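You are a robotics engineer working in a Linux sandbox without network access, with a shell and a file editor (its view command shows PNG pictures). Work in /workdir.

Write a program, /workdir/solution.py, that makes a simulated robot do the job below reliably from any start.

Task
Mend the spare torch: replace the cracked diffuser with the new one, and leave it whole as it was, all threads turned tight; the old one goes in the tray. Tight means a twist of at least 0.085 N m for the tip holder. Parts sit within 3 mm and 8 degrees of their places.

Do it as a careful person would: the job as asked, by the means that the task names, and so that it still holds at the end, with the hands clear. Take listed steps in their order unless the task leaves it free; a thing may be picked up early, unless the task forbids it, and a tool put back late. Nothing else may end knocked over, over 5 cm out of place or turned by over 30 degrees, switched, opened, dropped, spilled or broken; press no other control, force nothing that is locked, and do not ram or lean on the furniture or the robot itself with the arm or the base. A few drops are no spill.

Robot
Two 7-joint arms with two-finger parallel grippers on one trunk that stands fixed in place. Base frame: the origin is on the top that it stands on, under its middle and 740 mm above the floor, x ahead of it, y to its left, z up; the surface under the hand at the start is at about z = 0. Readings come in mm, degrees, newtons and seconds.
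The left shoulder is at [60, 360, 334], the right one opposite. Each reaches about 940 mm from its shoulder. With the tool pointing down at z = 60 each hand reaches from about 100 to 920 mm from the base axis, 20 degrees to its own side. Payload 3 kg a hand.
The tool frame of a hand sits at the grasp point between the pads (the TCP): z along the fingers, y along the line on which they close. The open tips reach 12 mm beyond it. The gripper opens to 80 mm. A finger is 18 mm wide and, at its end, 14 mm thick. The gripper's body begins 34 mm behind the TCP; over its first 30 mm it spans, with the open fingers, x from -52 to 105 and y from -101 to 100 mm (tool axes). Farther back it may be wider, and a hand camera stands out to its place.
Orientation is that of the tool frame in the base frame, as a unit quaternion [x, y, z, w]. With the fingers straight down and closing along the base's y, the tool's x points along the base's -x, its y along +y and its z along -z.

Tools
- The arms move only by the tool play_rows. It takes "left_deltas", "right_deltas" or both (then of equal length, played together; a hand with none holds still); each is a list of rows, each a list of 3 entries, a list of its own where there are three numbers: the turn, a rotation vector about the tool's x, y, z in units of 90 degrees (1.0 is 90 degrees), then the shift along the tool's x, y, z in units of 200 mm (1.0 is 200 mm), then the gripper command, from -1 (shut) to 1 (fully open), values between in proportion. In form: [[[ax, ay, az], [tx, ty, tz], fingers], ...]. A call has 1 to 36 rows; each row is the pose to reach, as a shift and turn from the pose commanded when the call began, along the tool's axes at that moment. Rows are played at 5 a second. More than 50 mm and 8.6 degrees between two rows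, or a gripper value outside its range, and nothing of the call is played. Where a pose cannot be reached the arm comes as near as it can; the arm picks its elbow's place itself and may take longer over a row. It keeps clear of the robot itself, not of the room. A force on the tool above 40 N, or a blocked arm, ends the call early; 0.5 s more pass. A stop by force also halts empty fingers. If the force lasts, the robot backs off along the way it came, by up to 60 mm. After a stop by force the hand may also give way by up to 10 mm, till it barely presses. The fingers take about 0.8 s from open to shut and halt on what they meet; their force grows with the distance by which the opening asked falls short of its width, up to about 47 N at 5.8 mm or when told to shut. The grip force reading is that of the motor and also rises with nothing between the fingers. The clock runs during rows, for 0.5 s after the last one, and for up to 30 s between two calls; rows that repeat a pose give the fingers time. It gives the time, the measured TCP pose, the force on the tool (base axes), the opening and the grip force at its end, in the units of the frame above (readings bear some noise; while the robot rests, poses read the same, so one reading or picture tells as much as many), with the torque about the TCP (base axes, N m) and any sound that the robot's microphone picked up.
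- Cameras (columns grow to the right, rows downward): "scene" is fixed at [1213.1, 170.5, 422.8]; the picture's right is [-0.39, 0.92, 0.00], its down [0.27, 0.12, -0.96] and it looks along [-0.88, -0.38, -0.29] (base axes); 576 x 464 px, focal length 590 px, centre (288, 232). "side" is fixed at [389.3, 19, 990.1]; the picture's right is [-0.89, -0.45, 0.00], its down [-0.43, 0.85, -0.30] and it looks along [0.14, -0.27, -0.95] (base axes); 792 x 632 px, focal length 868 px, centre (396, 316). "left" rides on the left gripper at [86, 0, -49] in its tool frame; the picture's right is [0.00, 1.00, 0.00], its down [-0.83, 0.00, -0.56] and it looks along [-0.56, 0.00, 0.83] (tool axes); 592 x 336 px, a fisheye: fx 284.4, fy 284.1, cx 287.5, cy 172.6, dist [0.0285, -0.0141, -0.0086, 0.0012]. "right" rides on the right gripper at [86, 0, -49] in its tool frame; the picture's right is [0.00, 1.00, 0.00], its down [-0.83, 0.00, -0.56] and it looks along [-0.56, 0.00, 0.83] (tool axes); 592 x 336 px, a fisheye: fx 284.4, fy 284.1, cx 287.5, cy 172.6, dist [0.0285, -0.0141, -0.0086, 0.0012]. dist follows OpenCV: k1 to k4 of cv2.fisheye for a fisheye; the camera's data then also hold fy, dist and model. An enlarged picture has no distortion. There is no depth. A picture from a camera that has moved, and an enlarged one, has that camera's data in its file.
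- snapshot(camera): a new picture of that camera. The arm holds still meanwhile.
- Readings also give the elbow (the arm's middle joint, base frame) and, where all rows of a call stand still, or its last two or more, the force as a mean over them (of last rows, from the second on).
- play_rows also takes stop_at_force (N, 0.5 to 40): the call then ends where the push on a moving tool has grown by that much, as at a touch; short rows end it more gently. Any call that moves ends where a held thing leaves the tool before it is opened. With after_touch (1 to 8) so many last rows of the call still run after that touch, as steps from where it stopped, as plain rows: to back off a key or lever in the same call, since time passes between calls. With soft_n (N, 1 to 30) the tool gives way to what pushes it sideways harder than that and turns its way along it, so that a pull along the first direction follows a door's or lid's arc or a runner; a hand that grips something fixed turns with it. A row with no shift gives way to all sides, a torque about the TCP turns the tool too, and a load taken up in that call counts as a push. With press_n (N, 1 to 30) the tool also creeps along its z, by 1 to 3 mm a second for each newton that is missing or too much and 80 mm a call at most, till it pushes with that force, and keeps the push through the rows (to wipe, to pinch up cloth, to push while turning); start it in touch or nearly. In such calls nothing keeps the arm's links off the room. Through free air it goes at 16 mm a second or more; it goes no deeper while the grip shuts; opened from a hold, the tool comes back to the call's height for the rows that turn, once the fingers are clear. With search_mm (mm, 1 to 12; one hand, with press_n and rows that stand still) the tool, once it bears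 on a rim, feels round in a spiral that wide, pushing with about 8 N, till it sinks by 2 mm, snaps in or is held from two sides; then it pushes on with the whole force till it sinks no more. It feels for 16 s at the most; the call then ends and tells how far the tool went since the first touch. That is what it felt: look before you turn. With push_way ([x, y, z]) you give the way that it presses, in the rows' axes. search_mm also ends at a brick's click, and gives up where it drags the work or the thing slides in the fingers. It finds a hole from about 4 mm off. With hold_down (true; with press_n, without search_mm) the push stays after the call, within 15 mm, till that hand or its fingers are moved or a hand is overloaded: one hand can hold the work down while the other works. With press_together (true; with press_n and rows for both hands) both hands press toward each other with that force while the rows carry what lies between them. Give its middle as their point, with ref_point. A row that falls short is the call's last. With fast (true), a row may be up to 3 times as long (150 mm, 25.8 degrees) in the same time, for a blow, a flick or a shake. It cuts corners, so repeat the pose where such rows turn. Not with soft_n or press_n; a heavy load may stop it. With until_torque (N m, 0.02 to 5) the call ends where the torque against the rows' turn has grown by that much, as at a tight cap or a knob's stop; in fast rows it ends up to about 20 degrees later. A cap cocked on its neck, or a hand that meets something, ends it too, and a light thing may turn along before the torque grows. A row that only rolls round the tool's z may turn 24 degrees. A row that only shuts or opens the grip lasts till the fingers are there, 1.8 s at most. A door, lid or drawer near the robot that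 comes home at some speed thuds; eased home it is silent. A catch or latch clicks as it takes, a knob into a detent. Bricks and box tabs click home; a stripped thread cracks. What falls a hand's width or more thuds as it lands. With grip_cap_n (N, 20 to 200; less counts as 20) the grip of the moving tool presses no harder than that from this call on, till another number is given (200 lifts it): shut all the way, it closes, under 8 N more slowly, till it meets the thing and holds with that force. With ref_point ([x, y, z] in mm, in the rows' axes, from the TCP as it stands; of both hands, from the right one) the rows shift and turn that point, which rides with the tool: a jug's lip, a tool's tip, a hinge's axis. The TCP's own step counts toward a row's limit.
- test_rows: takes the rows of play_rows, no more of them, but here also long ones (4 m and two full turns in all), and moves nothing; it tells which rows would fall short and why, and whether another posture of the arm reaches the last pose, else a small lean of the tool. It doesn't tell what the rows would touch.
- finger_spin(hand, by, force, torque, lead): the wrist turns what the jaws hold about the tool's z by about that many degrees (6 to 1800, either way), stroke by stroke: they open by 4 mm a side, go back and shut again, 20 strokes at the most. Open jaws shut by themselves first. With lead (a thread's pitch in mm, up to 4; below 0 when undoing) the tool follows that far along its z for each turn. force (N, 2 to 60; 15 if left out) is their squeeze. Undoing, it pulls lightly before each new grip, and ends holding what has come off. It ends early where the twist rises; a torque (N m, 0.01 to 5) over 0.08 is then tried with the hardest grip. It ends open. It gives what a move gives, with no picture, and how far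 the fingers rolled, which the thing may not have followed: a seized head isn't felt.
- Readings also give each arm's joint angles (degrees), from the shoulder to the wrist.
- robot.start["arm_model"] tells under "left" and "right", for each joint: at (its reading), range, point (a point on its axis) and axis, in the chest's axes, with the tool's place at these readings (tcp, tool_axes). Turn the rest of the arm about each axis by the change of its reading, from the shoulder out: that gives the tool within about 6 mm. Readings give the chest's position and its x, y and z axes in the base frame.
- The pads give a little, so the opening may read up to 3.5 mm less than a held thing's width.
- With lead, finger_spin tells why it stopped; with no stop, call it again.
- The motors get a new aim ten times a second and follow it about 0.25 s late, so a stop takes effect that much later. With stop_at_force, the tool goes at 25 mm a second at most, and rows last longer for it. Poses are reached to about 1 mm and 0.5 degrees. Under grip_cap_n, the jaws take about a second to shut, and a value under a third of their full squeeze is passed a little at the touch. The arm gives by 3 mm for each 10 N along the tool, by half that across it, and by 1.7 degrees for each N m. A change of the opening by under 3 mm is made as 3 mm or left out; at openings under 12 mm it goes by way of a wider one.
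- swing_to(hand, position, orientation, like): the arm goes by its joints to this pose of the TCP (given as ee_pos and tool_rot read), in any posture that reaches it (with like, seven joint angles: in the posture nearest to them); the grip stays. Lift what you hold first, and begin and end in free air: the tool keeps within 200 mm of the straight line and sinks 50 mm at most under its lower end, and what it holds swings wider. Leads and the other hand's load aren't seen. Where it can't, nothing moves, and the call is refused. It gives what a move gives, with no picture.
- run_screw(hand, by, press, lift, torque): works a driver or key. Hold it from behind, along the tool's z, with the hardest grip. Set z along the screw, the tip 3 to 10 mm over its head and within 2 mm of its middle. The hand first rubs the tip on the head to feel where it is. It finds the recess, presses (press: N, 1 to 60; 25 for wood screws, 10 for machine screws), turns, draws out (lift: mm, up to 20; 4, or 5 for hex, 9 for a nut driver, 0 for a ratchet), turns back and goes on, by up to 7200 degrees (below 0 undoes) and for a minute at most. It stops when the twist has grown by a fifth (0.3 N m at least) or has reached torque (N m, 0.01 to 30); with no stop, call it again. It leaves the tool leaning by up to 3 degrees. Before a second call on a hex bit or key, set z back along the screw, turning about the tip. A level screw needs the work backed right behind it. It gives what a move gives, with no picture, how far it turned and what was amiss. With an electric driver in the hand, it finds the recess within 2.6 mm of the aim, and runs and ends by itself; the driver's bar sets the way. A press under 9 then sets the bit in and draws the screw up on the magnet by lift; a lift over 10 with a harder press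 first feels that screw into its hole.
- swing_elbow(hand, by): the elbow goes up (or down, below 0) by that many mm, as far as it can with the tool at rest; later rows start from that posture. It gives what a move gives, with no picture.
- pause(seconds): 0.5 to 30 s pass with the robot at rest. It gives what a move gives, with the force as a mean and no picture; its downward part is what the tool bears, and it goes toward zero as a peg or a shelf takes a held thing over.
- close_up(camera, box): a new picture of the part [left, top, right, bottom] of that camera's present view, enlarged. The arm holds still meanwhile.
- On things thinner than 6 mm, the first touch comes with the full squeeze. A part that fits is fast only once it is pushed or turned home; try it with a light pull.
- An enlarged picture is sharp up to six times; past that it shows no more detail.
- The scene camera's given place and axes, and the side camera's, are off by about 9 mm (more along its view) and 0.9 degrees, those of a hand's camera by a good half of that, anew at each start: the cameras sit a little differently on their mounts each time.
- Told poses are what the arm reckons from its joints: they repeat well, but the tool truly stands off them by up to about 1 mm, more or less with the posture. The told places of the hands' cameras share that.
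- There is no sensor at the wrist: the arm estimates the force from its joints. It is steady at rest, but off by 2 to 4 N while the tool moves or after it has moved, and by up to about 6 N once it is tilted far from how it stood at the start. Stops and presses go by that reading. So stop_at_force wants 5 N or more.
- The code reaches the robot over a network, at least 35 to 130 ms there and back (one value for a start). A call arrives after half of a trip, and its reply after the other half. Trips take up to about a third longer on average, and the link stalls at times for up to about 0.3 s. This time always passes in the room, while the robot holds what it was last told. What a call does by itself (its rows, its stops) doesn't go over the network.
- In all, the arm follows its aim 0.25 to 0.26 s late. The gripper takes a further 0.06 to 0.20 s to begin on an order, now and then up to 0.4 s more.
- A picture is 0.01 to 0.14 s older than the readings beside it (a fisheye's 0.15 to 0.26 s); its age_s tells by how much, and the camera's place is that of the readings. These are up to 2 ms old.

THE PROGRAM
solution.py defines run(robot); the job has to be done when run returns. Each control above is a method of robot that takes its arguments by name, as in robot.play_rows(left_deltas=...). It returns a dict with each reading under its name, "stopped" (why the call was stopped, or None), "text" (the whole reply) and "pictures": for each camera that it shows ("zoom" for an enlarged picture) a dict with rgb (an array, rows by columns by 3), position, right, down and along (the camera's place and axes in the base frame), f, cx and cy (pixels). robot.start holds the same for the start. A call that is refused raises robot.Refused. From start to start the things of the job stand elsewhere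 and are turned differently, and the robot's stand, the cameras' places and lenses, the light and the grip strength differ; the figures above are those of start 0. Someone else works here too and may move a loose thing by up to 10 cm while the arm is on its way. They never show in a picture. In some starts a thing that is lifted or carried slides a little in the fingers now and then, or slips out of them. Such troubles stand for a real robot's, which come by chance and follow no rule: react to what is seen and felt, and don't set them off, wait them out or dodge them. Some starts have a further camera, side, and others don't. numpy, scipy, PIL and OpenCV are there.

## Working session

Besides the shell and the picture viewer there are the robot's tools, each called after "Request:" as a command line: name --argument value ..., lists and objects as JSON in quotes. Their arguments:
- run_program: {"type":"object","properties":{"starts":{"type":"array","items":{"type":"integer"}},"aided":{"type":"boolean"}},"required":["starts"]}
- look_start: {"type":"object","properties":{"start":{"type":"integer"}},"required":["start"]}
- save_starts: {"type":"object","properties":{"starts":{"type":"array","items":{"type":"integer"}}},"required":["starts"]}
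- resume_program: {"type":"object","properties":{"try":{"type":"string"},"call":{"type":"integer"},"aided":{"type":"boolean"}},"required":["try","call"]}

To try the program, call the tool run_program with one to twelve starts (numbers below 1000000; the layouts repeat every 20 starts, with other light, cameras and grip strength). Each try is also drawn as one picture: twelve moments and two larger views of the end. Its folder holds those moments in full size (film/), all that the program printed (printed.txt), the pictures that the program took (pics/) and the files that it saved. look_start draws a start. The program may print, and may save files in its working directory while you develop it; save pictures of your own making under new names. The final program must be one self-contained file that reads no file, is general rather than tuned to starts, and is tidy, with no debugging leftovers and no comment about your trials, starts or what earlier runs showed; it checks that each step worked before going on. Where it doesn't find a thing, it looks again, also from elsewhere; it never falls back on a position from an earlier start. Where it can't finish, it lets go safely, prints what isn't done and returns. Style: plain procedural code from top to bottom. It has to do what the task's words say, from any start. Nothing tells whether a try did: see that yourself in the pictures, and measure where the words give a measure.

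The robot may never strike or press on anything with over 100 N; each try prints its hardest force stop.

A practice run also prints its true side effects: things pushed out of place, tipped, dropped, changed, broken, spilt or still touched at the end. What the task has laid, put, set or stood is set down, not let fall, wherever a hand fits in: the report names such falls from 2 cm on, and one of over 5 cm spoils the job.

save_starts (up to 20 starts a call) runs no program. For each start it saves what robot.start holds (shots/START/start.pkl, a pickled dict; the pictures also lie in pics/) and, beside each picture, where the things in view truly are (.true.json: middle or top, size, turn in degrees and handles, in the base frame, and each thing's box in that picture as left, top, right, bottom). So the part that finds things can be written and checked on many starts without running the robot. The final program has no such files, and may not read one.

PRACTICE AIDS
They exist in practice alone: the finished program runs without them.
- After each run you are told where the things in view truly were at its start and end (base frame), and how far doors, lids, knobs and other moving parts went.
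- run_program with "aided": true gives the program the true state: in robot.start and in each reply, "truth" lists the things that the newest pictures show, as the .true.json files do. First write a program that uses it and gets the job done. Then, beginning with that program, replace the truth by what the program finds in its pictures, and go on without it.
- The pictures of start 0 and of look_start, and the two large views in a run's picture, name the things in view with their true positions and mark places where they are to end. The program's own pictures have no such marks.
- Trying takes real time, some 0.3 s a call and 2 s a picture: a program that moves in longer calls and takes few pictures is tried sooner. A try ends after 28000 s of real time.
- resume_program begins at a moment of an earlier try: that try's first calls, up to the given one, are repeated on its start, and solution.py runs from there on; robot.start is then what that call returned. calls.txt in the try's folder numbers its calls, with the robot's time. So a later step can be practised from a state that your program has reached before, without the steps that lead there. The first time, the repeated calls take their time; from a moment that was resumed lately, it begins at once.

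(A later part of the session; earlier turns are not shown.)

View /tmp/scene0.png

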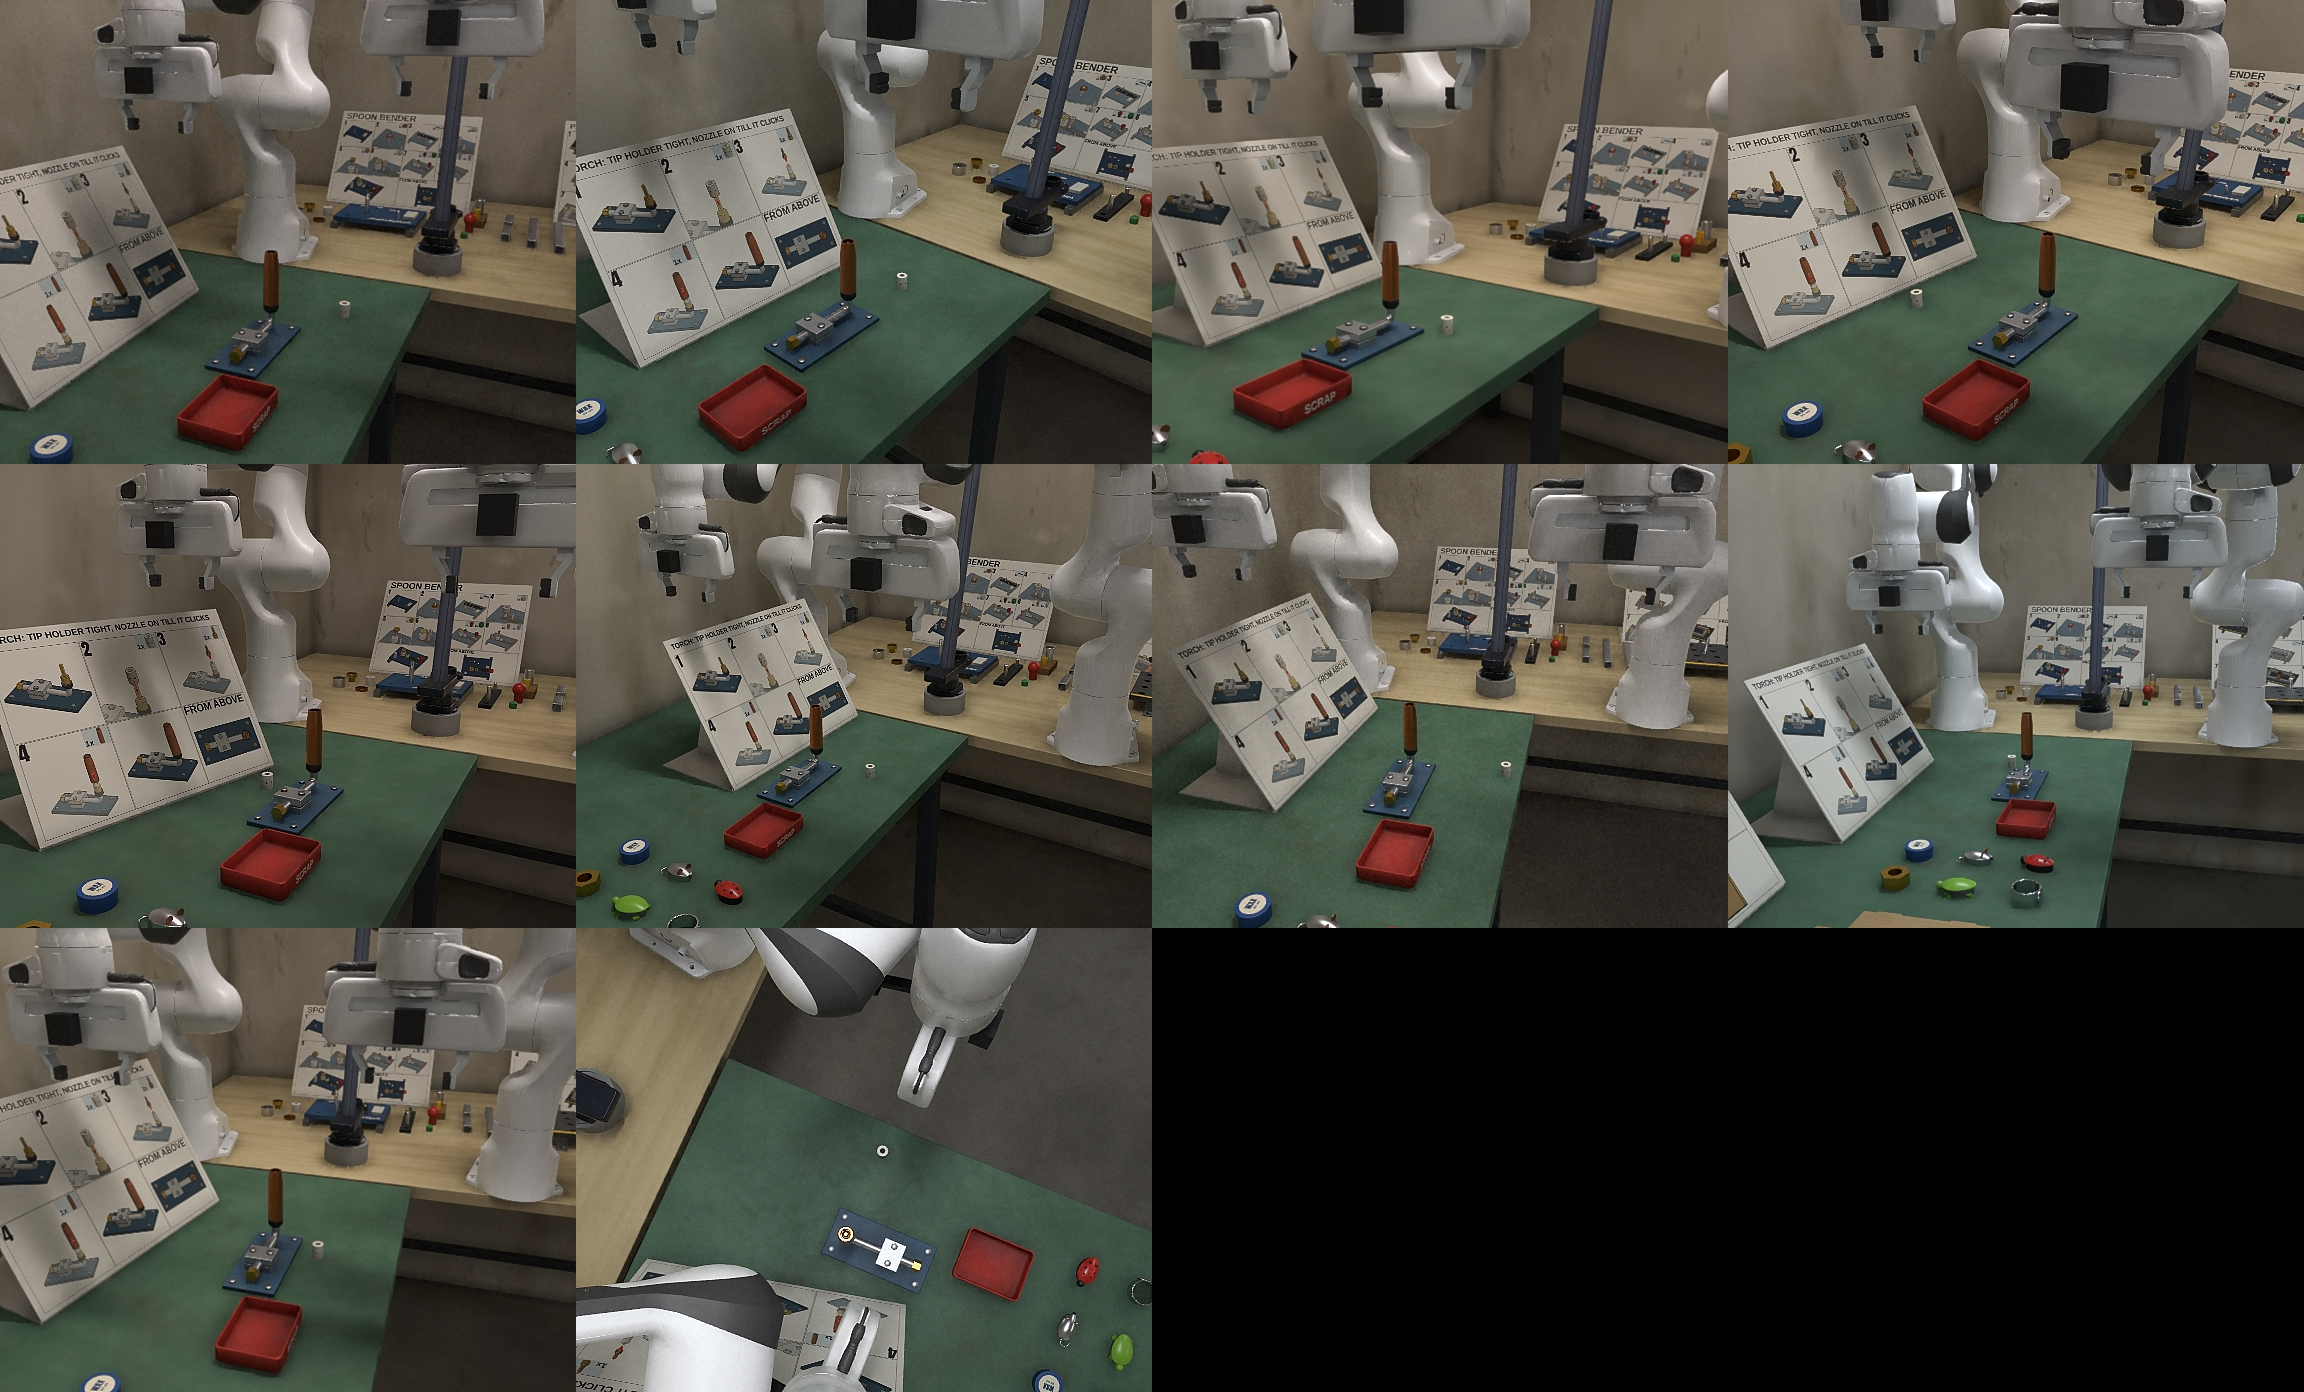

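View /tmp/scene1.png

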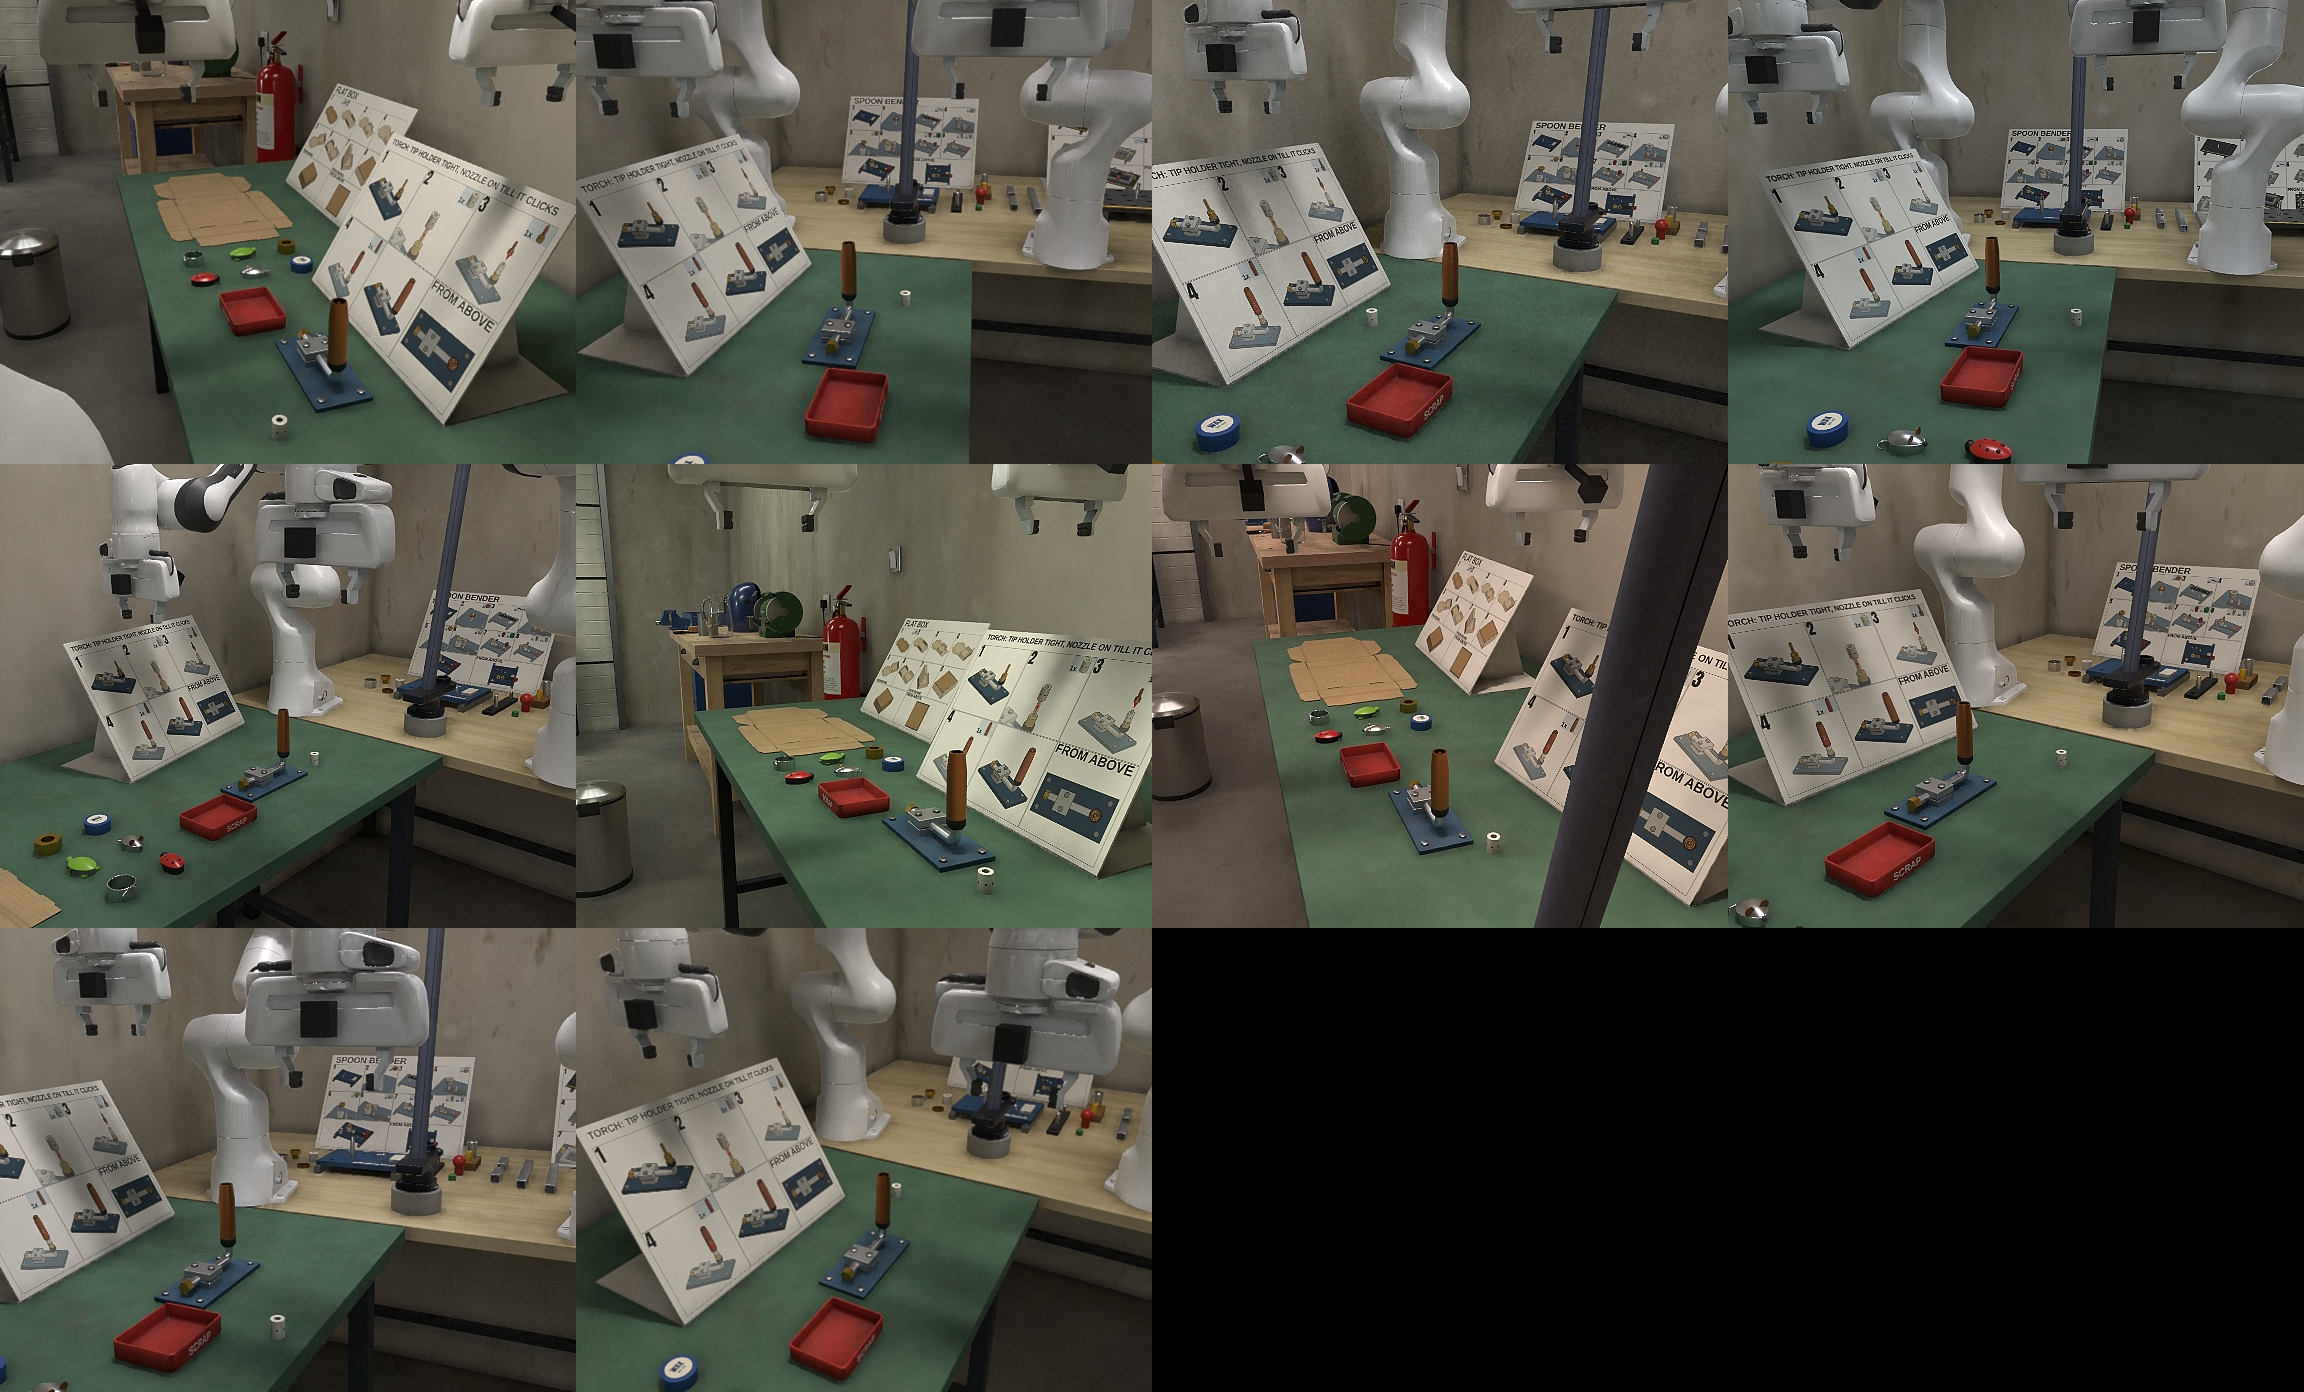

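```bash
cd /workdir; cat > solution.py <<'EOF'
import numpy as np
from PIL import Image
def run(robot):
    print({k:v for k,v in robot.start.items() if k in ('truth',)})
    boxes=[(0,145,140,285),(70,165,200,295),(140,150,270,280),(0,270,130,400),(110,250,270,370),(240,235,380,385),(245,295,290,340)]
    for i,b in enumerate(boxes):
        r=robot.close_up(camera='scene',box=list(b))
        p=r['pictures']['zoom']
        print({k:(v if k!='rgb' else v.shape) for k,v in p.items()}, r['text'][:300], r['t'])
        Image.fromarray(p['rgb']).save(f'z{i}.png')
    print(r.get('truth'))
    print(list(r))
EOF
```

```text
(no output)
```

Request:
run_program --starts '[4]' --aided true

```text
start 4: the program crashed; ended at 0 s after 1 calls; force stops 0; side effects: none; picture: runs/002_start4/film.png
truly, at the start (base frame, mm): diffuser middle [435.0, -167.0, 12.0], turned -71.0 degrees; tip holder middle [425.0, -90.0, 116.0], turned -180.0 degrees; gas nozzle middle [425.0, -90.0, 96.0], turned -180.0 degrees; scrap tray top [655.0, -40.0, 4.0], turned -180.0 degrees; leaflet middle [522.0, -354.0, 133.0], turned 163.0 degrees; tray middle [655.0, -40.0, 12.0], turned -180.0 degrees; ladybird middle [799.0, 7.0, 10.0], turned -100.0 degrees
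truly, at the end (base frame, mm): diffuser middle [435.0, -167.0, 12.0], turned -71.0 degrees; tip holder middle [425.0, -90.0, 116.0], turned -180.0 degrees; gas nozzle middle [425.0, -90.0, 96.0], turned -180.0 degrees; scrap tray top [655.0, -40.0, 4.0], turned -180.0 degrees; leaflet middle [522.0, -354.0, 133.0], turned 163.0 degrees; tray middle [655.0, -40.0, 12.0], turned -180.0 degrees; ladybird middle [799.0, 7.0, 10.0], turned -100.0 degrees
{'truth': [{'name': 'diffuser', 'centre': [435.0, -167.0, 12.0], 'size': [18.0, 18.0, 24.0], 'yaw': -71.0, 'tilt': 0, 'foot_top_z': [0.0, 24.0]}, {'name': 'tip holder', 'centre': [425.0, -90.0, 116.0], 'size': [14.0, 16.0, 40.0], 'yaw': -180.0, 'tilt': 0, 'foot_top_z': [96.0, 136.0]}, {'name': 'gas nozzle', 'centre': [425.0, -90.0, 96.0], 'size': [25.0, 25.0, 84.0], 'yaw': -180.0, 'tilt': 0, 'foot_top_z': [54.0, 138.0]}, {'name': 'scrap tray', 'top': [655.0, -40.0, 4.0], 'size': [104.0, 79.0], 'yaw': -180.0}, {'name': 'leaflet', 'centre': [522.0, -354.0, 133.0], 'size': [420.0, 193.0, 265.0], 'yaw': 163.0, 'tilt': 0, 'foot_top_z': [0.0, 265.0]}, {'name': 'tray', 'centre': [655.0, -40.0, 12.0], 'size': [110.0, 85.0, 24.0], 'yaw': -180.0, 'tilt': 0, 'foot_top_z': [0.0, 24.0]}, {'name': 'ladybird', 'centre': [799.0, 7.0, 10.0], 'size': [53.0, 30.0, 19.0], 'yaw': -100.0, 'tilt': 0, 'foot_top_z': [0.0, 19.0]}]}
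Traceback (most recent call last):
  File "solution.py", line 9, in run
    print({k:(v if k!='rgb' else v.shape) for k,v in p.items()}, r['text'][:300], r['t'])
                                                                                  ~^^^^^
KeyError: 't'
```

```bash
cd /workdir; sed -i "s/, r\['t'\])/)/" solution.py; ls -R runs; cat runs/002_start4/calls.txt
```

```text
runs:
002_start4

runs/002_start4:
calls.txt
film
film.png
pics
printed.txt
solution.py

runs/002_start4/film:
00_0s.png
01_0s.png
02_0s.png
03_0s.png
04_0s.png
05_0s.png
06_0s.png
07_0s.png
08_0s.png
09_0s.png
10_0s.png
11_0s.png

runs/002_start4/pics:
000_left.json
000_left.png
000_right.json
000_right.png
000_scene.json
000_scene.png
000_side.json
000_side.png
001_zoom.json
001_zoom.png
1 0.1 s close_up
```

Request:
run_program --starts '[4]' --aided true

```text
start 4: the program ran to its end; ended at 2 s after 7 calls; force stops 0; side effects: none; picture: runs/003_start4/film.png
truly, at the start (base frame, mm): diffuser middle [435.0, -167.0, 12.0], turned -71.0 degrees; tip holder middle [425.0, -90.0, 116.0], turned -180.0 degrees; gas nozzle middle [425.0, -90.0, 96.0], turned -180.0 degrees; scrap tray top [655.0, -40.0, 4.0], turned -180.0 degrees; leaflet middle [522.0, -354.0, 133.0], turned 163.0 degrees; tray middle [655.0, -40.0, 12.0], turned -180.0 degrees; ladybird middle [799.0, 7.0, 10.0], turned -100.0 degrees
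truly, at the end (base frame, mm): diffuser middle [435.0, -167.0, 12.0], turned -71.0 degrees; tip holder middle [425.0, -90.0, 116.0], turned -180.0 degrees; gas nozzle middle [425.0, -90.0, 96.0], turned -180.0 degrees; scrap tray top [655.0, -40.0, 4.0], turned -180.0 degrees; leaflet middle [522.0, -354.0, 133.0], turned 163.0 degrees; tray middle [655.0, -40.0, 12.0], turned -180.0 degrees; ladybird middle [799.0, 7.0, 10.0], turned -100.0 degrees
position': array([1240.1,  272.9,  390.2]), 'right': array([-0.452,  0.892,  0.   ]), 'down': array([ 0.2233,  0.1131, -0.9682]), 'along': array([-0.8636, -0.4376, -0.2503]), 'f': 2165.1, 'cx': 584.2, 'cy': 292.7, 'age_s': 0.07, 'rgb': (464, 576, 3)} 3.57 times; it has an f, cx and cy of its own
{'position': array([1240.1,  272.9,  390.2]), 'right': array([-0.452,  0.892,  0.   ]), 'down': array([ 0.2233,  0.1131, -0.9682]), 'along': array([-0.8636, -0.4376, -0.2503]), 'f': 2165.1, 'cx': 1027.9, 'cy': -135.6, 'age_s': 0.083, 'rgb': (464, 576, 3)} 3.57 times; it has an f, cx and cy of its own
{'position': array([1240.1,  272.9,  390.2]), 'right': array([-0.452,  0.892,  0.   ]), 'down': array([ 0.2233,  0.1131, -0.9682]), 'along': array([-0.8636, -0.4376, -0.2503]), 'f': 2183.8, 'cx': 640.8, 'cy': -48.8, 'age_s': 0.059, 'rgb': (464, 576, 3)} 3.60 times; it has an f, cx and cy of its own
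{'position': array([1240.1,  272.9,  390.2]), 'right': array([-0.452,  0.892,  0.   ]), 'down': array([ 0.2233,  0.1131, -0.9682]), 'along': array([-0.8636, -0.4376, -0.2503]), 'f': 1876.4, 'cx': 219.9, 'cy': -9.3, 'age_s': 0.072, 'rgb': (464, 576, 3)} 3.09 times; it has an f, cx and cy of its own
{'position': array([1240.1,  272.9,  390.2]), 'right': array([-0.452,  0.892,  0.   ]), 'down': array([ 0.2233,  0.1131, -0.9682]), 'along': array([-0.8636, -0.4376, -0.2503]), 'f': 6254.7, 'cx': 499.4, 'cy': -649.6, 'age_s': 0.058, 'rgb': (464, 576, 3)} 10.31 times; it has an f, cx and cy of its own
[{'name': 'diffuser', 'centre': [435.0, -167.0, 12.0], 'size': [18.0, 18.0, 24.0], 'yaw': -71.0, 'tilt': 0, 'foot_top_z': [0.0, 24.0]}, {'name': 'tip holder', 'centre': [425.0, -90.0, 116.0], 'size': [14.0, 16.0, 40.0], 'yaw': -180.0, 'tilt': 0, 'foot_top_z': [96.0, 136.0]}, {'name': 'gas nozzle', 'centre': [425.0, -90.0, 96.0], 'size': [25.0, 25.0, 84.0], 'yaw': -180.0, 'tilt': 0, 'foot_top_z': [54.0, 138.0]}, {'name': 'scrap tray', 'top': [655.0, -40.0, 4.0], 'size': [104.0, 79.0], 'yaw': -180.0}, {'name': 'leaflet', 'centre': [522.0, -354.0, 133.0], 'size': [420.0, 193.0, 265.0], 'yaw': 163.0, 'tilt': 0, 'foot_top_z': [0.0, 265.0]}, {'name': 'tray', 'centre': [655.0, -40.0, 12.0], 'size': [110.0, 85.0, 24.0], 'yaw': -180.0, 'tilt': 0, 'foot_top_z': [0.0, 24.0]}, {'name': 'ladybird', 'centre': [799.0, 7.0, 10.0], 'size': [53.0, 30.0, 19.0], 'yaw': -100.0, 'tilt': 0, 'foot_top_z': [0.0, 19.0]}]
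['stopped', 'text', '10.31 times; it has an f, cx and cy of its own', 'truth', 'pictures']
```

```bash
cd /workdir; mkdir -p tools; cat > tools/mont.py <<'EOF'
#!/usr/bin/env python3
import sys
from PIL import Image, ImageDraw
out=sys.argv[1]; cols=int(sys.argv[2]); fs=sys.argv[3:]
ims=[Image.open(f).convert('RGB') for f in fs]
w=max(i.width for i in ims); h=max(i.height for i in ims)
rows=(len(ims)+cols-1)//cols
M=Image.new('RGB',(w*cols,h*rows))
for k,(i,f) in enumerate(zip(ims,fs)):
    M.paste(i,((k%cols)*w,(k//cols)*h))
    ImageDraw.Draw(M).text(((k%cols)*w+3,(k//cols)*h+3),'/'.join(f.split('/')[-3:]),fill=(255,255,0))
M.save(out)
EOF
python3 tools/mont.py /tmp/m.png 3 runs/003_start4/z*.png; ls runs/003_start4
```

```text
calls.txt
film
film.png
pics
printed.txt
solution.py
z0.png
z1.png
z2.png
z3.png
z4.png
z5.png
z6.png
```

View /tmp/m.png

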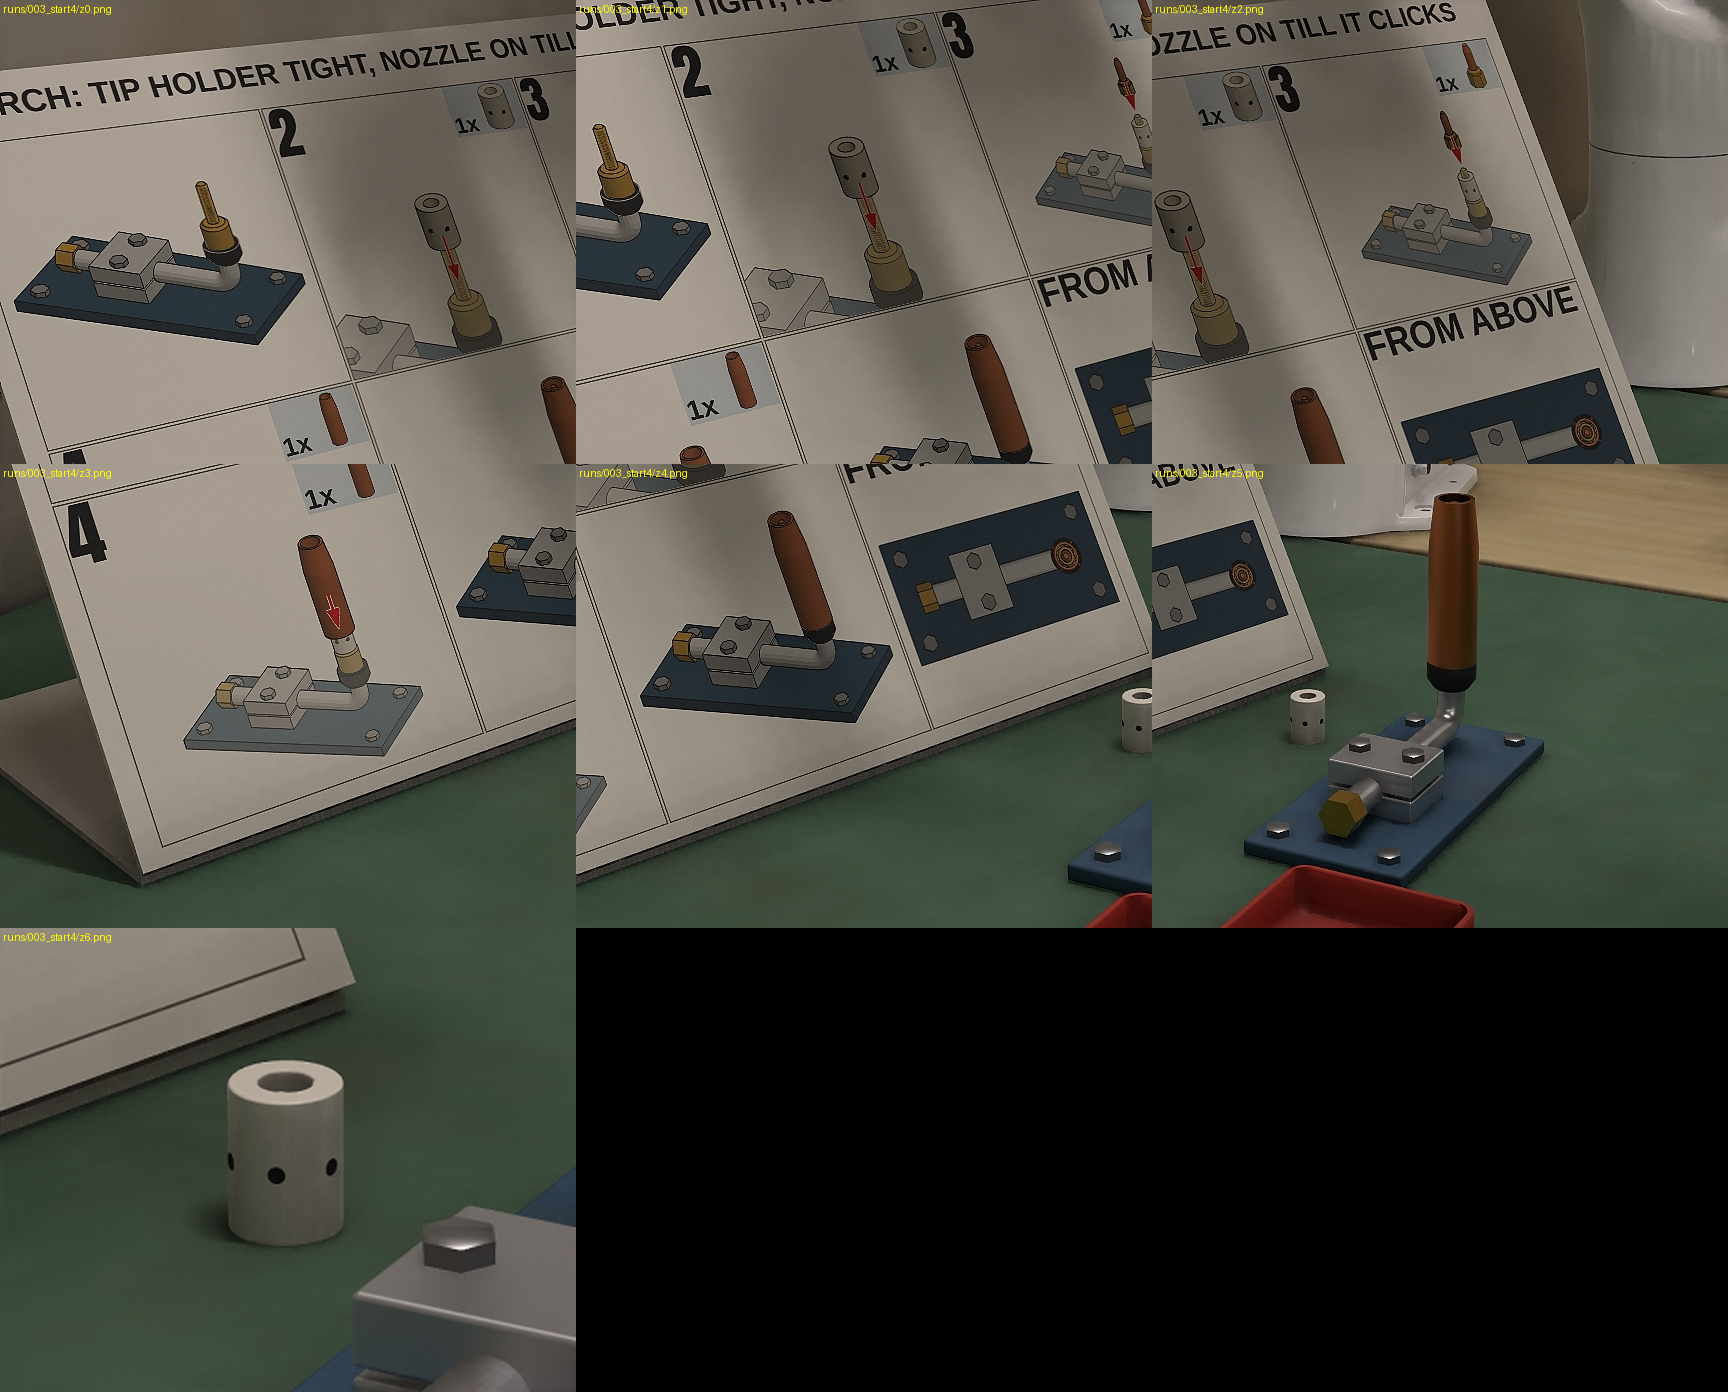

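```bash
cd /workdir; cat > tools/base.py <<'EOF'
import time, pickle
import numpy as np
from PIL import Image
from scipy.spatial.transform import Rotation as Rot
np.set_printoptions(precision=2, suppress=True, linewidth=200)
S={}
def note(r,tag=''):
    if 'left_ee_pos' in r:
        S['r']=r
        R=Rot.from_quat(r['left_tool_rot']).as_matrix()
        print(f"[{tag}] t={r['t']} p={r['left_ee_pos']} yaw={np.degrees(np.arctan2(-R[1,0],-R[0,0])):.1f} z={R[:2,2]*57.3} F={r['left_wrist_force']} T={r['left_wrist_torque']} o={r['left_opening']} g={r['left_finger_force']} stop={r['stopped']}")
        extra=[l for l in r['text'].split('\n') if not l.startswith(('left_','right_','t:','chest'))]
        if extra: print('      ',extra)
    return r
def pose(hand='left'):
    r=S['r']; return np.array(r[hand+'_ee_pos']), Rot.from_quat(r[hand+'_tool_rot']).as_matrix()
def down(yaw,tilt=0):
    return (Rot.from_euler('z',yaw,degrees=True)*Rot.from_quat([0,1,0,0])*Rot.from_euler('y',tilt,degrees=True)).as_matrix()
def gcmd(w): return float(np.clip(w/40-1,-1,1))
def move(robot,p,R=None,w=None,step=30,ang=7,hand='left',tag='move',hold=0,**kw):
    p0,R0=pose(hand)
    if R is None: R=R0
    if w is not None: S['w'+hand]=w
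    g=gcmd(S.get('w'+hand,80))
    d=R0.T@(np.array(p,float)-p0); rv=Rot.from_matrix(R0.T@R).as_rotvec(degrees=True)
    n=int(max(1,np.ceil(np.linalg.norm(d)/step),np.ceil(np.linalg.norm(rv)/ang)))
    rows=[[list(rv*k/n/90),list(d*k/n/200),g] for k in range(1,n+1)]
    rows+=[rows[-1]]*hold
    return note(robot.play_rows(**{hand+'_deltas':rows},**kw),tag)
def grip(robot,w,n=1,hand='left',**kw):
    S['w'+hand]=w
    return note(robot.play_rows(**{hand+'_deltas':[[[0,0,0],[0,0,0],gcmd(w)]]*n},**kw),'grip')
def save(pic,name):
    Image.fromarray(pic['rgb']).save(name+'.png')
    pickle.dump((pic,{k:v for k,v in S['r'].items() if k!='pictures'}),open(name+'.pkl','wb'))
def snap(robot,cam,name):
    r=robot.snapshot(camera=cam); save(r['pictures'][cam],name); return r['pictures'][cam]
def zoom(robot,cam,box,name):
    r=robot.close_up(camera=cam,box=[float(b) for b in box]); save(r['pictures']['zoom'],name); return r['pictures']['zoom']
def proj(pic,P):
    d=np.array(P,float)-pic['position']; x,y,z=d@pic['right'],d@pic['down'],d@pic['along']
    if pic.get('model')=='fisheye':
        r=np.hypot(x,y); th=np.arctan2(r,z); k=pic['dist']
        td=th*(1+k[0]*th**2+k[1]*th**4+k[2]*th**6+k[3]*th**8)
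        return np.array([pic['cx']+pic['f']*td*x/r,pic['cy']+pic['fy']*td*y/r])
    return np.array([pic['cx']+pic['f']*x/z,pic['cy']+pic.get('fy',pic['f'])*y/z])
def zoomat(robot,cam,P,half,name):
    pic=dict(robot.start['pictures'][cam]) if cam in robot.start['pictures'] else None
    if pic is None: pic=robot.snapshot(camera=cam)['pictures'][cam]
    if cam in('left','right'):
        p,R=pose(cam)
        pic['position']=p+R@[86,0,-49]; pic['right']=R@[0,1,0]; pic['down']=R@[-.8276,0,-.5613]; pic['along']=R@[-.5613,0,.8276]
    c=proj(pic,P); h=pic['f']*half/np.linalg.norm(np.array(P)-pic['position'])
    H,W=pic['rgb'].shape[:2]
    return zoom(robot,cam,[max(0,c[0]-h),max(0,c[1]-h),min(W,c[0]+h),min(H,c[1]+h)],name)
def truth(r,name):
    for t in r['truth']:
        if t['name']==name: return t
EOF
cat > /tmp/e.py <<'EOF'
def run(robot):
    note(robot.start)
    T=np.array(truth(robot.start,'gas nozzle')['centre'][:2])
    t0=time.time()
    r=move(robot,[*T,220],down(0),80)
    print(list(r),list(r.get('pictures',{})),time.time()-t0)
    snap(robot,'left','a0')
    move(robot,[*T,220],down(0))
    move(robot,[*T,165],down(0),45)
    move(robot,[*T,165],down(0))
    snap(robot,'left','a1')
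    zoomat(robot,'left',[*T,138],20,'a2')
    zoomat(robot,'scene',[*T,220],130,'a3')
    move(robot,[*T,165],down(-90))
    move(robot,[*T,165],down(-90))
    snap(robot,'left','a4')
    zoomat(robot,'left',[*T,138],20,'a5')
    zoomat(robot,'scene',[*T,220],130,'a6')
    move(robot,[*T,118],down(-90),step=10,stop_at_force=8)
    move(robot,[*T,118],down(-90))
    note(robot.pause(seconds=0.5))
    grip(robot,0,grip_cap_n=200)
    note(robot.pause(seconds=0.5))
    snap(robot,'left','a7')
    for z in (120,122,124,126,128,130,134,140):
        move(robot,[*T,z],down(-90),step=2)
    zoomat(robot,'scene',[*T,100],60,'a8')
    move(robot,[*T,220],down(-90),step=10)
    r=robot.snapshot(camera='scene'); print(r['truth'])
    zoomat(robot,'scene',[*T,100],60,'a9')
    snap(robot,'left','a10')
EOF
cat tools/base.py /tmp/e.py > solution.py
```

```text
(no output)
```

Request:
run_program --starts '[4]' --aided true

```text
start 4: the program ran to its end; ended at 30 s after 32 calls; force stops 0; side effects: gas nozzle is still touched; picture: runs/004_start4/film.png
truly, at the start (base frame, mm): diffuser middle [435.0, -167.0, 12.0], turned -71.0 degrees; tip holder middle [425.0, -90.0, 116.0], turned -180.0 degrees; gas nozzle middle [425.0, -90.0, 96.0], turned -180.0 degrees; scrap tray top [655.0, -40.0, 4.0], turned -180.0 degrees; leaflet middle [522.0, -354.0, 133.0], turned 163.0 degrees; tray middle [655.0, -40.0, 12.0], turned -180.0 degrees; ladybird middle [799.0, 7.0, 10.0], turned -100.0 degrees
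truly, at the end (base frame, mm): diffuser middle [435.0, -167.0, 12.0], turned -71.0 degrees; tip holder middle [425.0, -90.0, 116.0], turned -180.0 degrees; gas nozzle middle [425.0, -90.0, 199.0], turned -180.0 degrees; cracked diffuser middle [425.0, -90.0, 84.0], turned -180.0 degrees; scrap tray top [655.0, -40.0, 4.0], turned -180.0 degrees; leaflet middle [522.0, -354.0, 133.0], turned 163.0 degrees; tray middle [655.0, -40.0, 12.0], turned -180.0 degrees; mouse middle [802.0, -89.0, 11.0], turned -95.0 degrees; wax tin middle [800.0, -180.0, 10.0], turned -180.0 degrees; ladybird middle [799.0, 7.0, 10.0], turned -100.0 degrees
 -0.6, -3.1] T=[-0.28, -0.11, -0.1] o=24.4 g=49.5 stop=None
       ["left joints allow a turn about the tool's z of: [210.0, -190.0]"]
[move] t=23.8 p=[424.8, -88.8, 127.2] yaw=-90.2 z=[0.24 0.08] F=[-4.2, -2.1, -4.0] T=[-0.15, -0.1, -0.11] o=24.4 g=49.9 stop=None
       ["left joints allow a turn about the tool's z of: [210.0, -190.0]"]
[move] t=24.8 p=[425.5, -89.3, 130.8] yaw=-89.7 z=[-0.08  0.24] F=[-3.8, 0.7, -3.4] T=[-0.12, -0.24, 0.0] o=24.4 g=50.5 stop=None
       ["left joints allow a turn about the tool's z of: [210.0, -190.0]", 'heard: pop']
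[move] t=25.8 p=[425.0, -90.3, 133.6] yaw=-90.3 z=[ 0.08 -0.08] F=[-3.0, -0.2, -3.5] T=[-0.13, -0.25, -0.1] o=24.4 g=49.8 stop=None
       ["left joints allow a turn about the tool's z of: [210.0, -190.0]"]
[move] t=27.2 p=[424.9, -90.7, 140.1] yaw=-89.8 z=[ 0.08 -0.08] F=[-1.3, 0.0, -2.3] T=[-0.02, -0.08, -0.07] o=24.4 g=50.0 stop=None
       ["left joints allow a turn about the tool's z of: [210.0, -160.0]"]
[move] t=29.8 p=[425.2, -89.7, 220.1] yaw=-89.8 z=[-0.08  0.41] F=[-1.6, 0.9, -0.9] T=[-0.2, -0.24, -0.05] o=24.4 g=50.0 stop=None
       ["left joints allow a turn about the tool's z of: [200.0, -150.0]"]
[{'name': 'diffuser', 'centre': [435.0, -167.0, 12.0], 'size': [18.0, 18.0, 24.0], 'yaw': -71.0, 'tilt': 0, 'foot_top_z': [0.0, 24.0]}, {'name': 'tip holder', 'centre': [425.0, -90.0, 116.0], 'size': [14.0, 16.0, 40.0], 'yaw': -180.0, 'tilt': 0, 'foot_top_z': [96.0, 136.0]}, {'name': 'gas nozzle', 'centre': [426.0, -90.0, 199.0], 'size': [25.0, 25.0, 84.0], 'yaw': -180.0, 'tilt': 1, 'foot_top_z': [156.0, 241.0]}, {'name': 'cracked diffuser', 'centre': [425.0, -90.0, 84.0], 'size': [18.0, 18.0, 24.0], 'yaw': -180.0, 'tilt': 0, 'foot_top_z': [72.0, 96.0]}, {'name': 'scrap tray', 'top': [655.0, -40.0, 4.0], 'size': [104.0, 79.0], 'yaw': -180.0}, {'name': 'leaflet', 'centre': [522.0, -354.0, 133.0], 'size': [420.0, 193.0, 265.0], 'yaw': 163.0, 'tilt': 0, 'foot_top_z': [0.0, 265.0]}, {'name': 'tray', 'centre': [655.0, -40.0, 12.0], 'size': [110.0, 85.0, 24.0], 'yaw': -180.0, 'tilt': 0, 'foot_top_z': [0.0, 24.0]}, {'name': 'mouse', 'centre': [802.0, -89.0, 11.0], 'size': [58.0, 31.0, 21.0], 'yaw': -95.0, 'tilt': 0, 'foot_top_z': [0.0, 21.0]}, {'name': 'wax tin', 'centre': [800.0, -180.0, 10.0], 'size': [44.0, 44.0, 19.0], 'yaw': -180.0, 'tilt': 0, 'foot_top_z': [0.0, 19.0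]}, {'name': 'ladybird', 'centre': [799.0, 7.0, 10.0], 'size': [53.0, 30.0, 19.0], 'yaw': -100.0, 'tilt': 0, 'foot_top_z': [0.0, 19.0]}]
```

```bash
cd /workdir; d=runs/004_start4; grep -v "joints allow.*\]\"\]$" $d/printed.txt | cut -c1-220 | head -40; python3 tools/mont.py /tmp/m.png 3 $d/a{0,1,2,3,4,5,6,7,8,9,10}.png; ls $d/pics
```

```text
[] t=0.0 p=[592.2, 181.2, 348.4] yaw=-0.0 z=[0. 0.] F=[0.0, 0.0, 0.0] T=[0.0, 0.0, 0.0] o=79.9 g=0.0 stop=None
[move] t=3.0 p=[424.7, -90.4, 220.0] yaw=0.1 z=[-0.    0.11] F=[-0.6, -1.3, 1.2] T=[0.1, -0.04, -0.07] o=79.9 g=0.0 stop=None
['stopped', 'text', 't', 'left_ee_pos', 'left_tool_rot', 'left_wrist_force', 'left_wrist_torque', 'left_opening', 'left_finger_force', 'left_joint angles', 'left_elbow', 'right_ee_pos', 'right_tool_rot', 'right_wrist_for
[move] t=4.1 p=[424.9, -89.9, 220.0] yaw=-0.0 z=[0. 0.] F=[-0.6, -1.3, 1.0] T=[0.09, -0.06, -0.07] o=79.9 g=0.1 stop=None
[move] t=5.1 p=[425.3, -90.6, 165.4] yaw=-0.0 z=[0. 0.] F=[-0.8, 1.4, 0.4] T=[-0.23, -0.07, -0.05] o=44.9 g=0.0 stop=None
[move] t=5.9 p=[425.2, -90.0, 164.3] yaw=-0.0 z=[0. 0.] F=[-1.3, 0.7, 0.9] T=[-0.13, -0.14, -0.01] o=44.9 g=0.1 stop=None
[move] t=10.2 p=[425.4, -89.5, 165.8] yaw=-90.1 z=[-0.16  0.  ] F=[0.1, 1.4, -1.2] T=[-0.16, -0.07, -0.05] o=44.9 g=0.1 stop=None
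[move] t=11.0 p=[424.9, -89.6, 165.3] yaw=-90.1 z=[-0.16  0.  ] F=[-1.2, 1.9, -1.1] T=[-0.19, -0.21, -0.02] o=44.9 g=0.0 stop=None
[move] t=14.7 p=[424.9, -90.9, 117.6] yaw=-90.0 z=[ 0.41 -0.08] F=[-3.4, 0.4, 1.6] T=[-0.11, -0.41, 0.02] o=44.9 g=0.1 stop=None
[move] t=15.5 p=[425.3, -89.3, 117.5] yaw=-90.0 z=[-0.16  0.  ] F=[-3.0, 0.0, 0.3] T=[-0.05, -0.3, -0.02] o=44.9 g=0.1 stop=None
[] t=16.6 p=[425.2, -89.4, 117.6] yaw=-90.0 z=[-0.24  0.08] F=[-3.0, -0.1, 0.1] T=[-0.04, -0.3, -0.01] o=44.9 g=0.1 stop=None
[grip] t=17.8 p=[425.1, -89.4, 117.6] yaw=-90.0 z=[-0.24  0.08] F=[-4.0, -0.2, 0.9] T=[-0.02, -0.34, -0.03] o=24.4 g=50.7 stop=None
[] t=18.9 p=[425.1, -89.4, 117.6] yaw=-90.0 z=[-0.24  0.08] F=[-3.8, 0.0, 0.8] T=[-0.05, -0.26, -0.04] o=24.4 g=50.7 stop=None
[move] t=20.1 p=[424.6, -89.7, 117.6] yaw=-90.0 z=[0.16 0.16] F=[-4.4, 2.0, -5.1] T=[0.09, -0.27, 0.05] o=24.4 g=50.1 stop=None
[move] t=21.3 p=[425.1, -90.8, 123.1] yaw=-90.2 z=[-0.08 -0.41] F=[-4.7, 2.4, -6.6] T=[-0.03, -0.05, -0.14] o=24.4 g=49.9 stop=None
[move] t=22.1 p=[425.1, -91.0, 125.2] yaw=-90.2 z=[-0.08 -0.08] F=[-3.8, -0.2, -4.3] T=[-0.24, 0.0, -0.06] o=24.4 g=49.9 stop=None
[move] t=23.0 p=[424.9, -90.2, 126.1] yaw=-89.6 z=[ 0.   -0.16] F=[-3.4, -0.6, -3.1] T=[-0.28, -0.11, -0.1] o=24.4 g=49.5 stop=None
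[move] t=23.8 p=[424.8, -88.8, 127.2] yaw=-90.2 z=[0.24 0.08] F=[-4.2, -2.1, -4.0] T=[-0.15, -0.1, -0.11] o=24.4 g=49.9 stop=None
[move] t=24.8 p=[425.5, -89.3, 130.8] yaw=-89.7 z=[-0.08  0.24] F=[-3.8, 0.7, -3.4] T=[-0.12, -0.24, 0.0] o=24.4 g=50.5 stop=None
       ["left joints allow a turn about the tool's z of: [210.0, -190.0]", 'heard: pop']
[move] t=25.8 p=[425.0, -90.3, 133.6] yaw=-90.3 z=[ 0.08 -0.08] F=[-3.0, -0.2, -3.5] T=[-0.13, -0.25, -0.1] o=24.4 g=49.8 stop=None
[move] t=27.2 p=[424.9, -90.7, 140.1] yaw=-89.8 z=[ 0.08 -0.08] F=[-1.3, 0.0, -2.3] T=[-0.02, -0.08, -0.07] o=24.4 g=50.0 stop=None
[move] t=29.8 p=[425.2, -89.7, 220.1] yaw=-89.8 z=[-0.08  0.41] F=[-1.6, 0.9, -0.9] T=[-0.2, -0.24, -0.05] o=24.4 g=50.0 stop=None
[{'name': 'diffuser', 'centre': [435.0, -167.0, 12.0], 'size': [18.0, 18.0, 24.0], 'yaw': -71.0, 'tilt': 0, 'foot_top_z': [0.0, 24.0]}, {'name': 'tip holder', 'centre': [425.0, -90.0, 116.0], 'size': [14.0, 16.0, 40.0], 
000_left.json
000_left.png
000_right.json
000_right.png
000_scene.json
000_scene.png
000_side.json
000_side.png
002_left.json
002_left.png
007_left.json
007_left.png
008_zoom.json
008_zoom.png
009_zoom.json
009_zoom.png
013_left.json
013_left.png
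014_zoom.json
014_zoom.png
015_zoom.json
015_zoom.png
022_left.json
022_left.png
033_zoom.json
033_zoom.png
035_scene.json
035_scene.png
036_zoom.json
036_zoom.png
037_left.json
037_left.png
```

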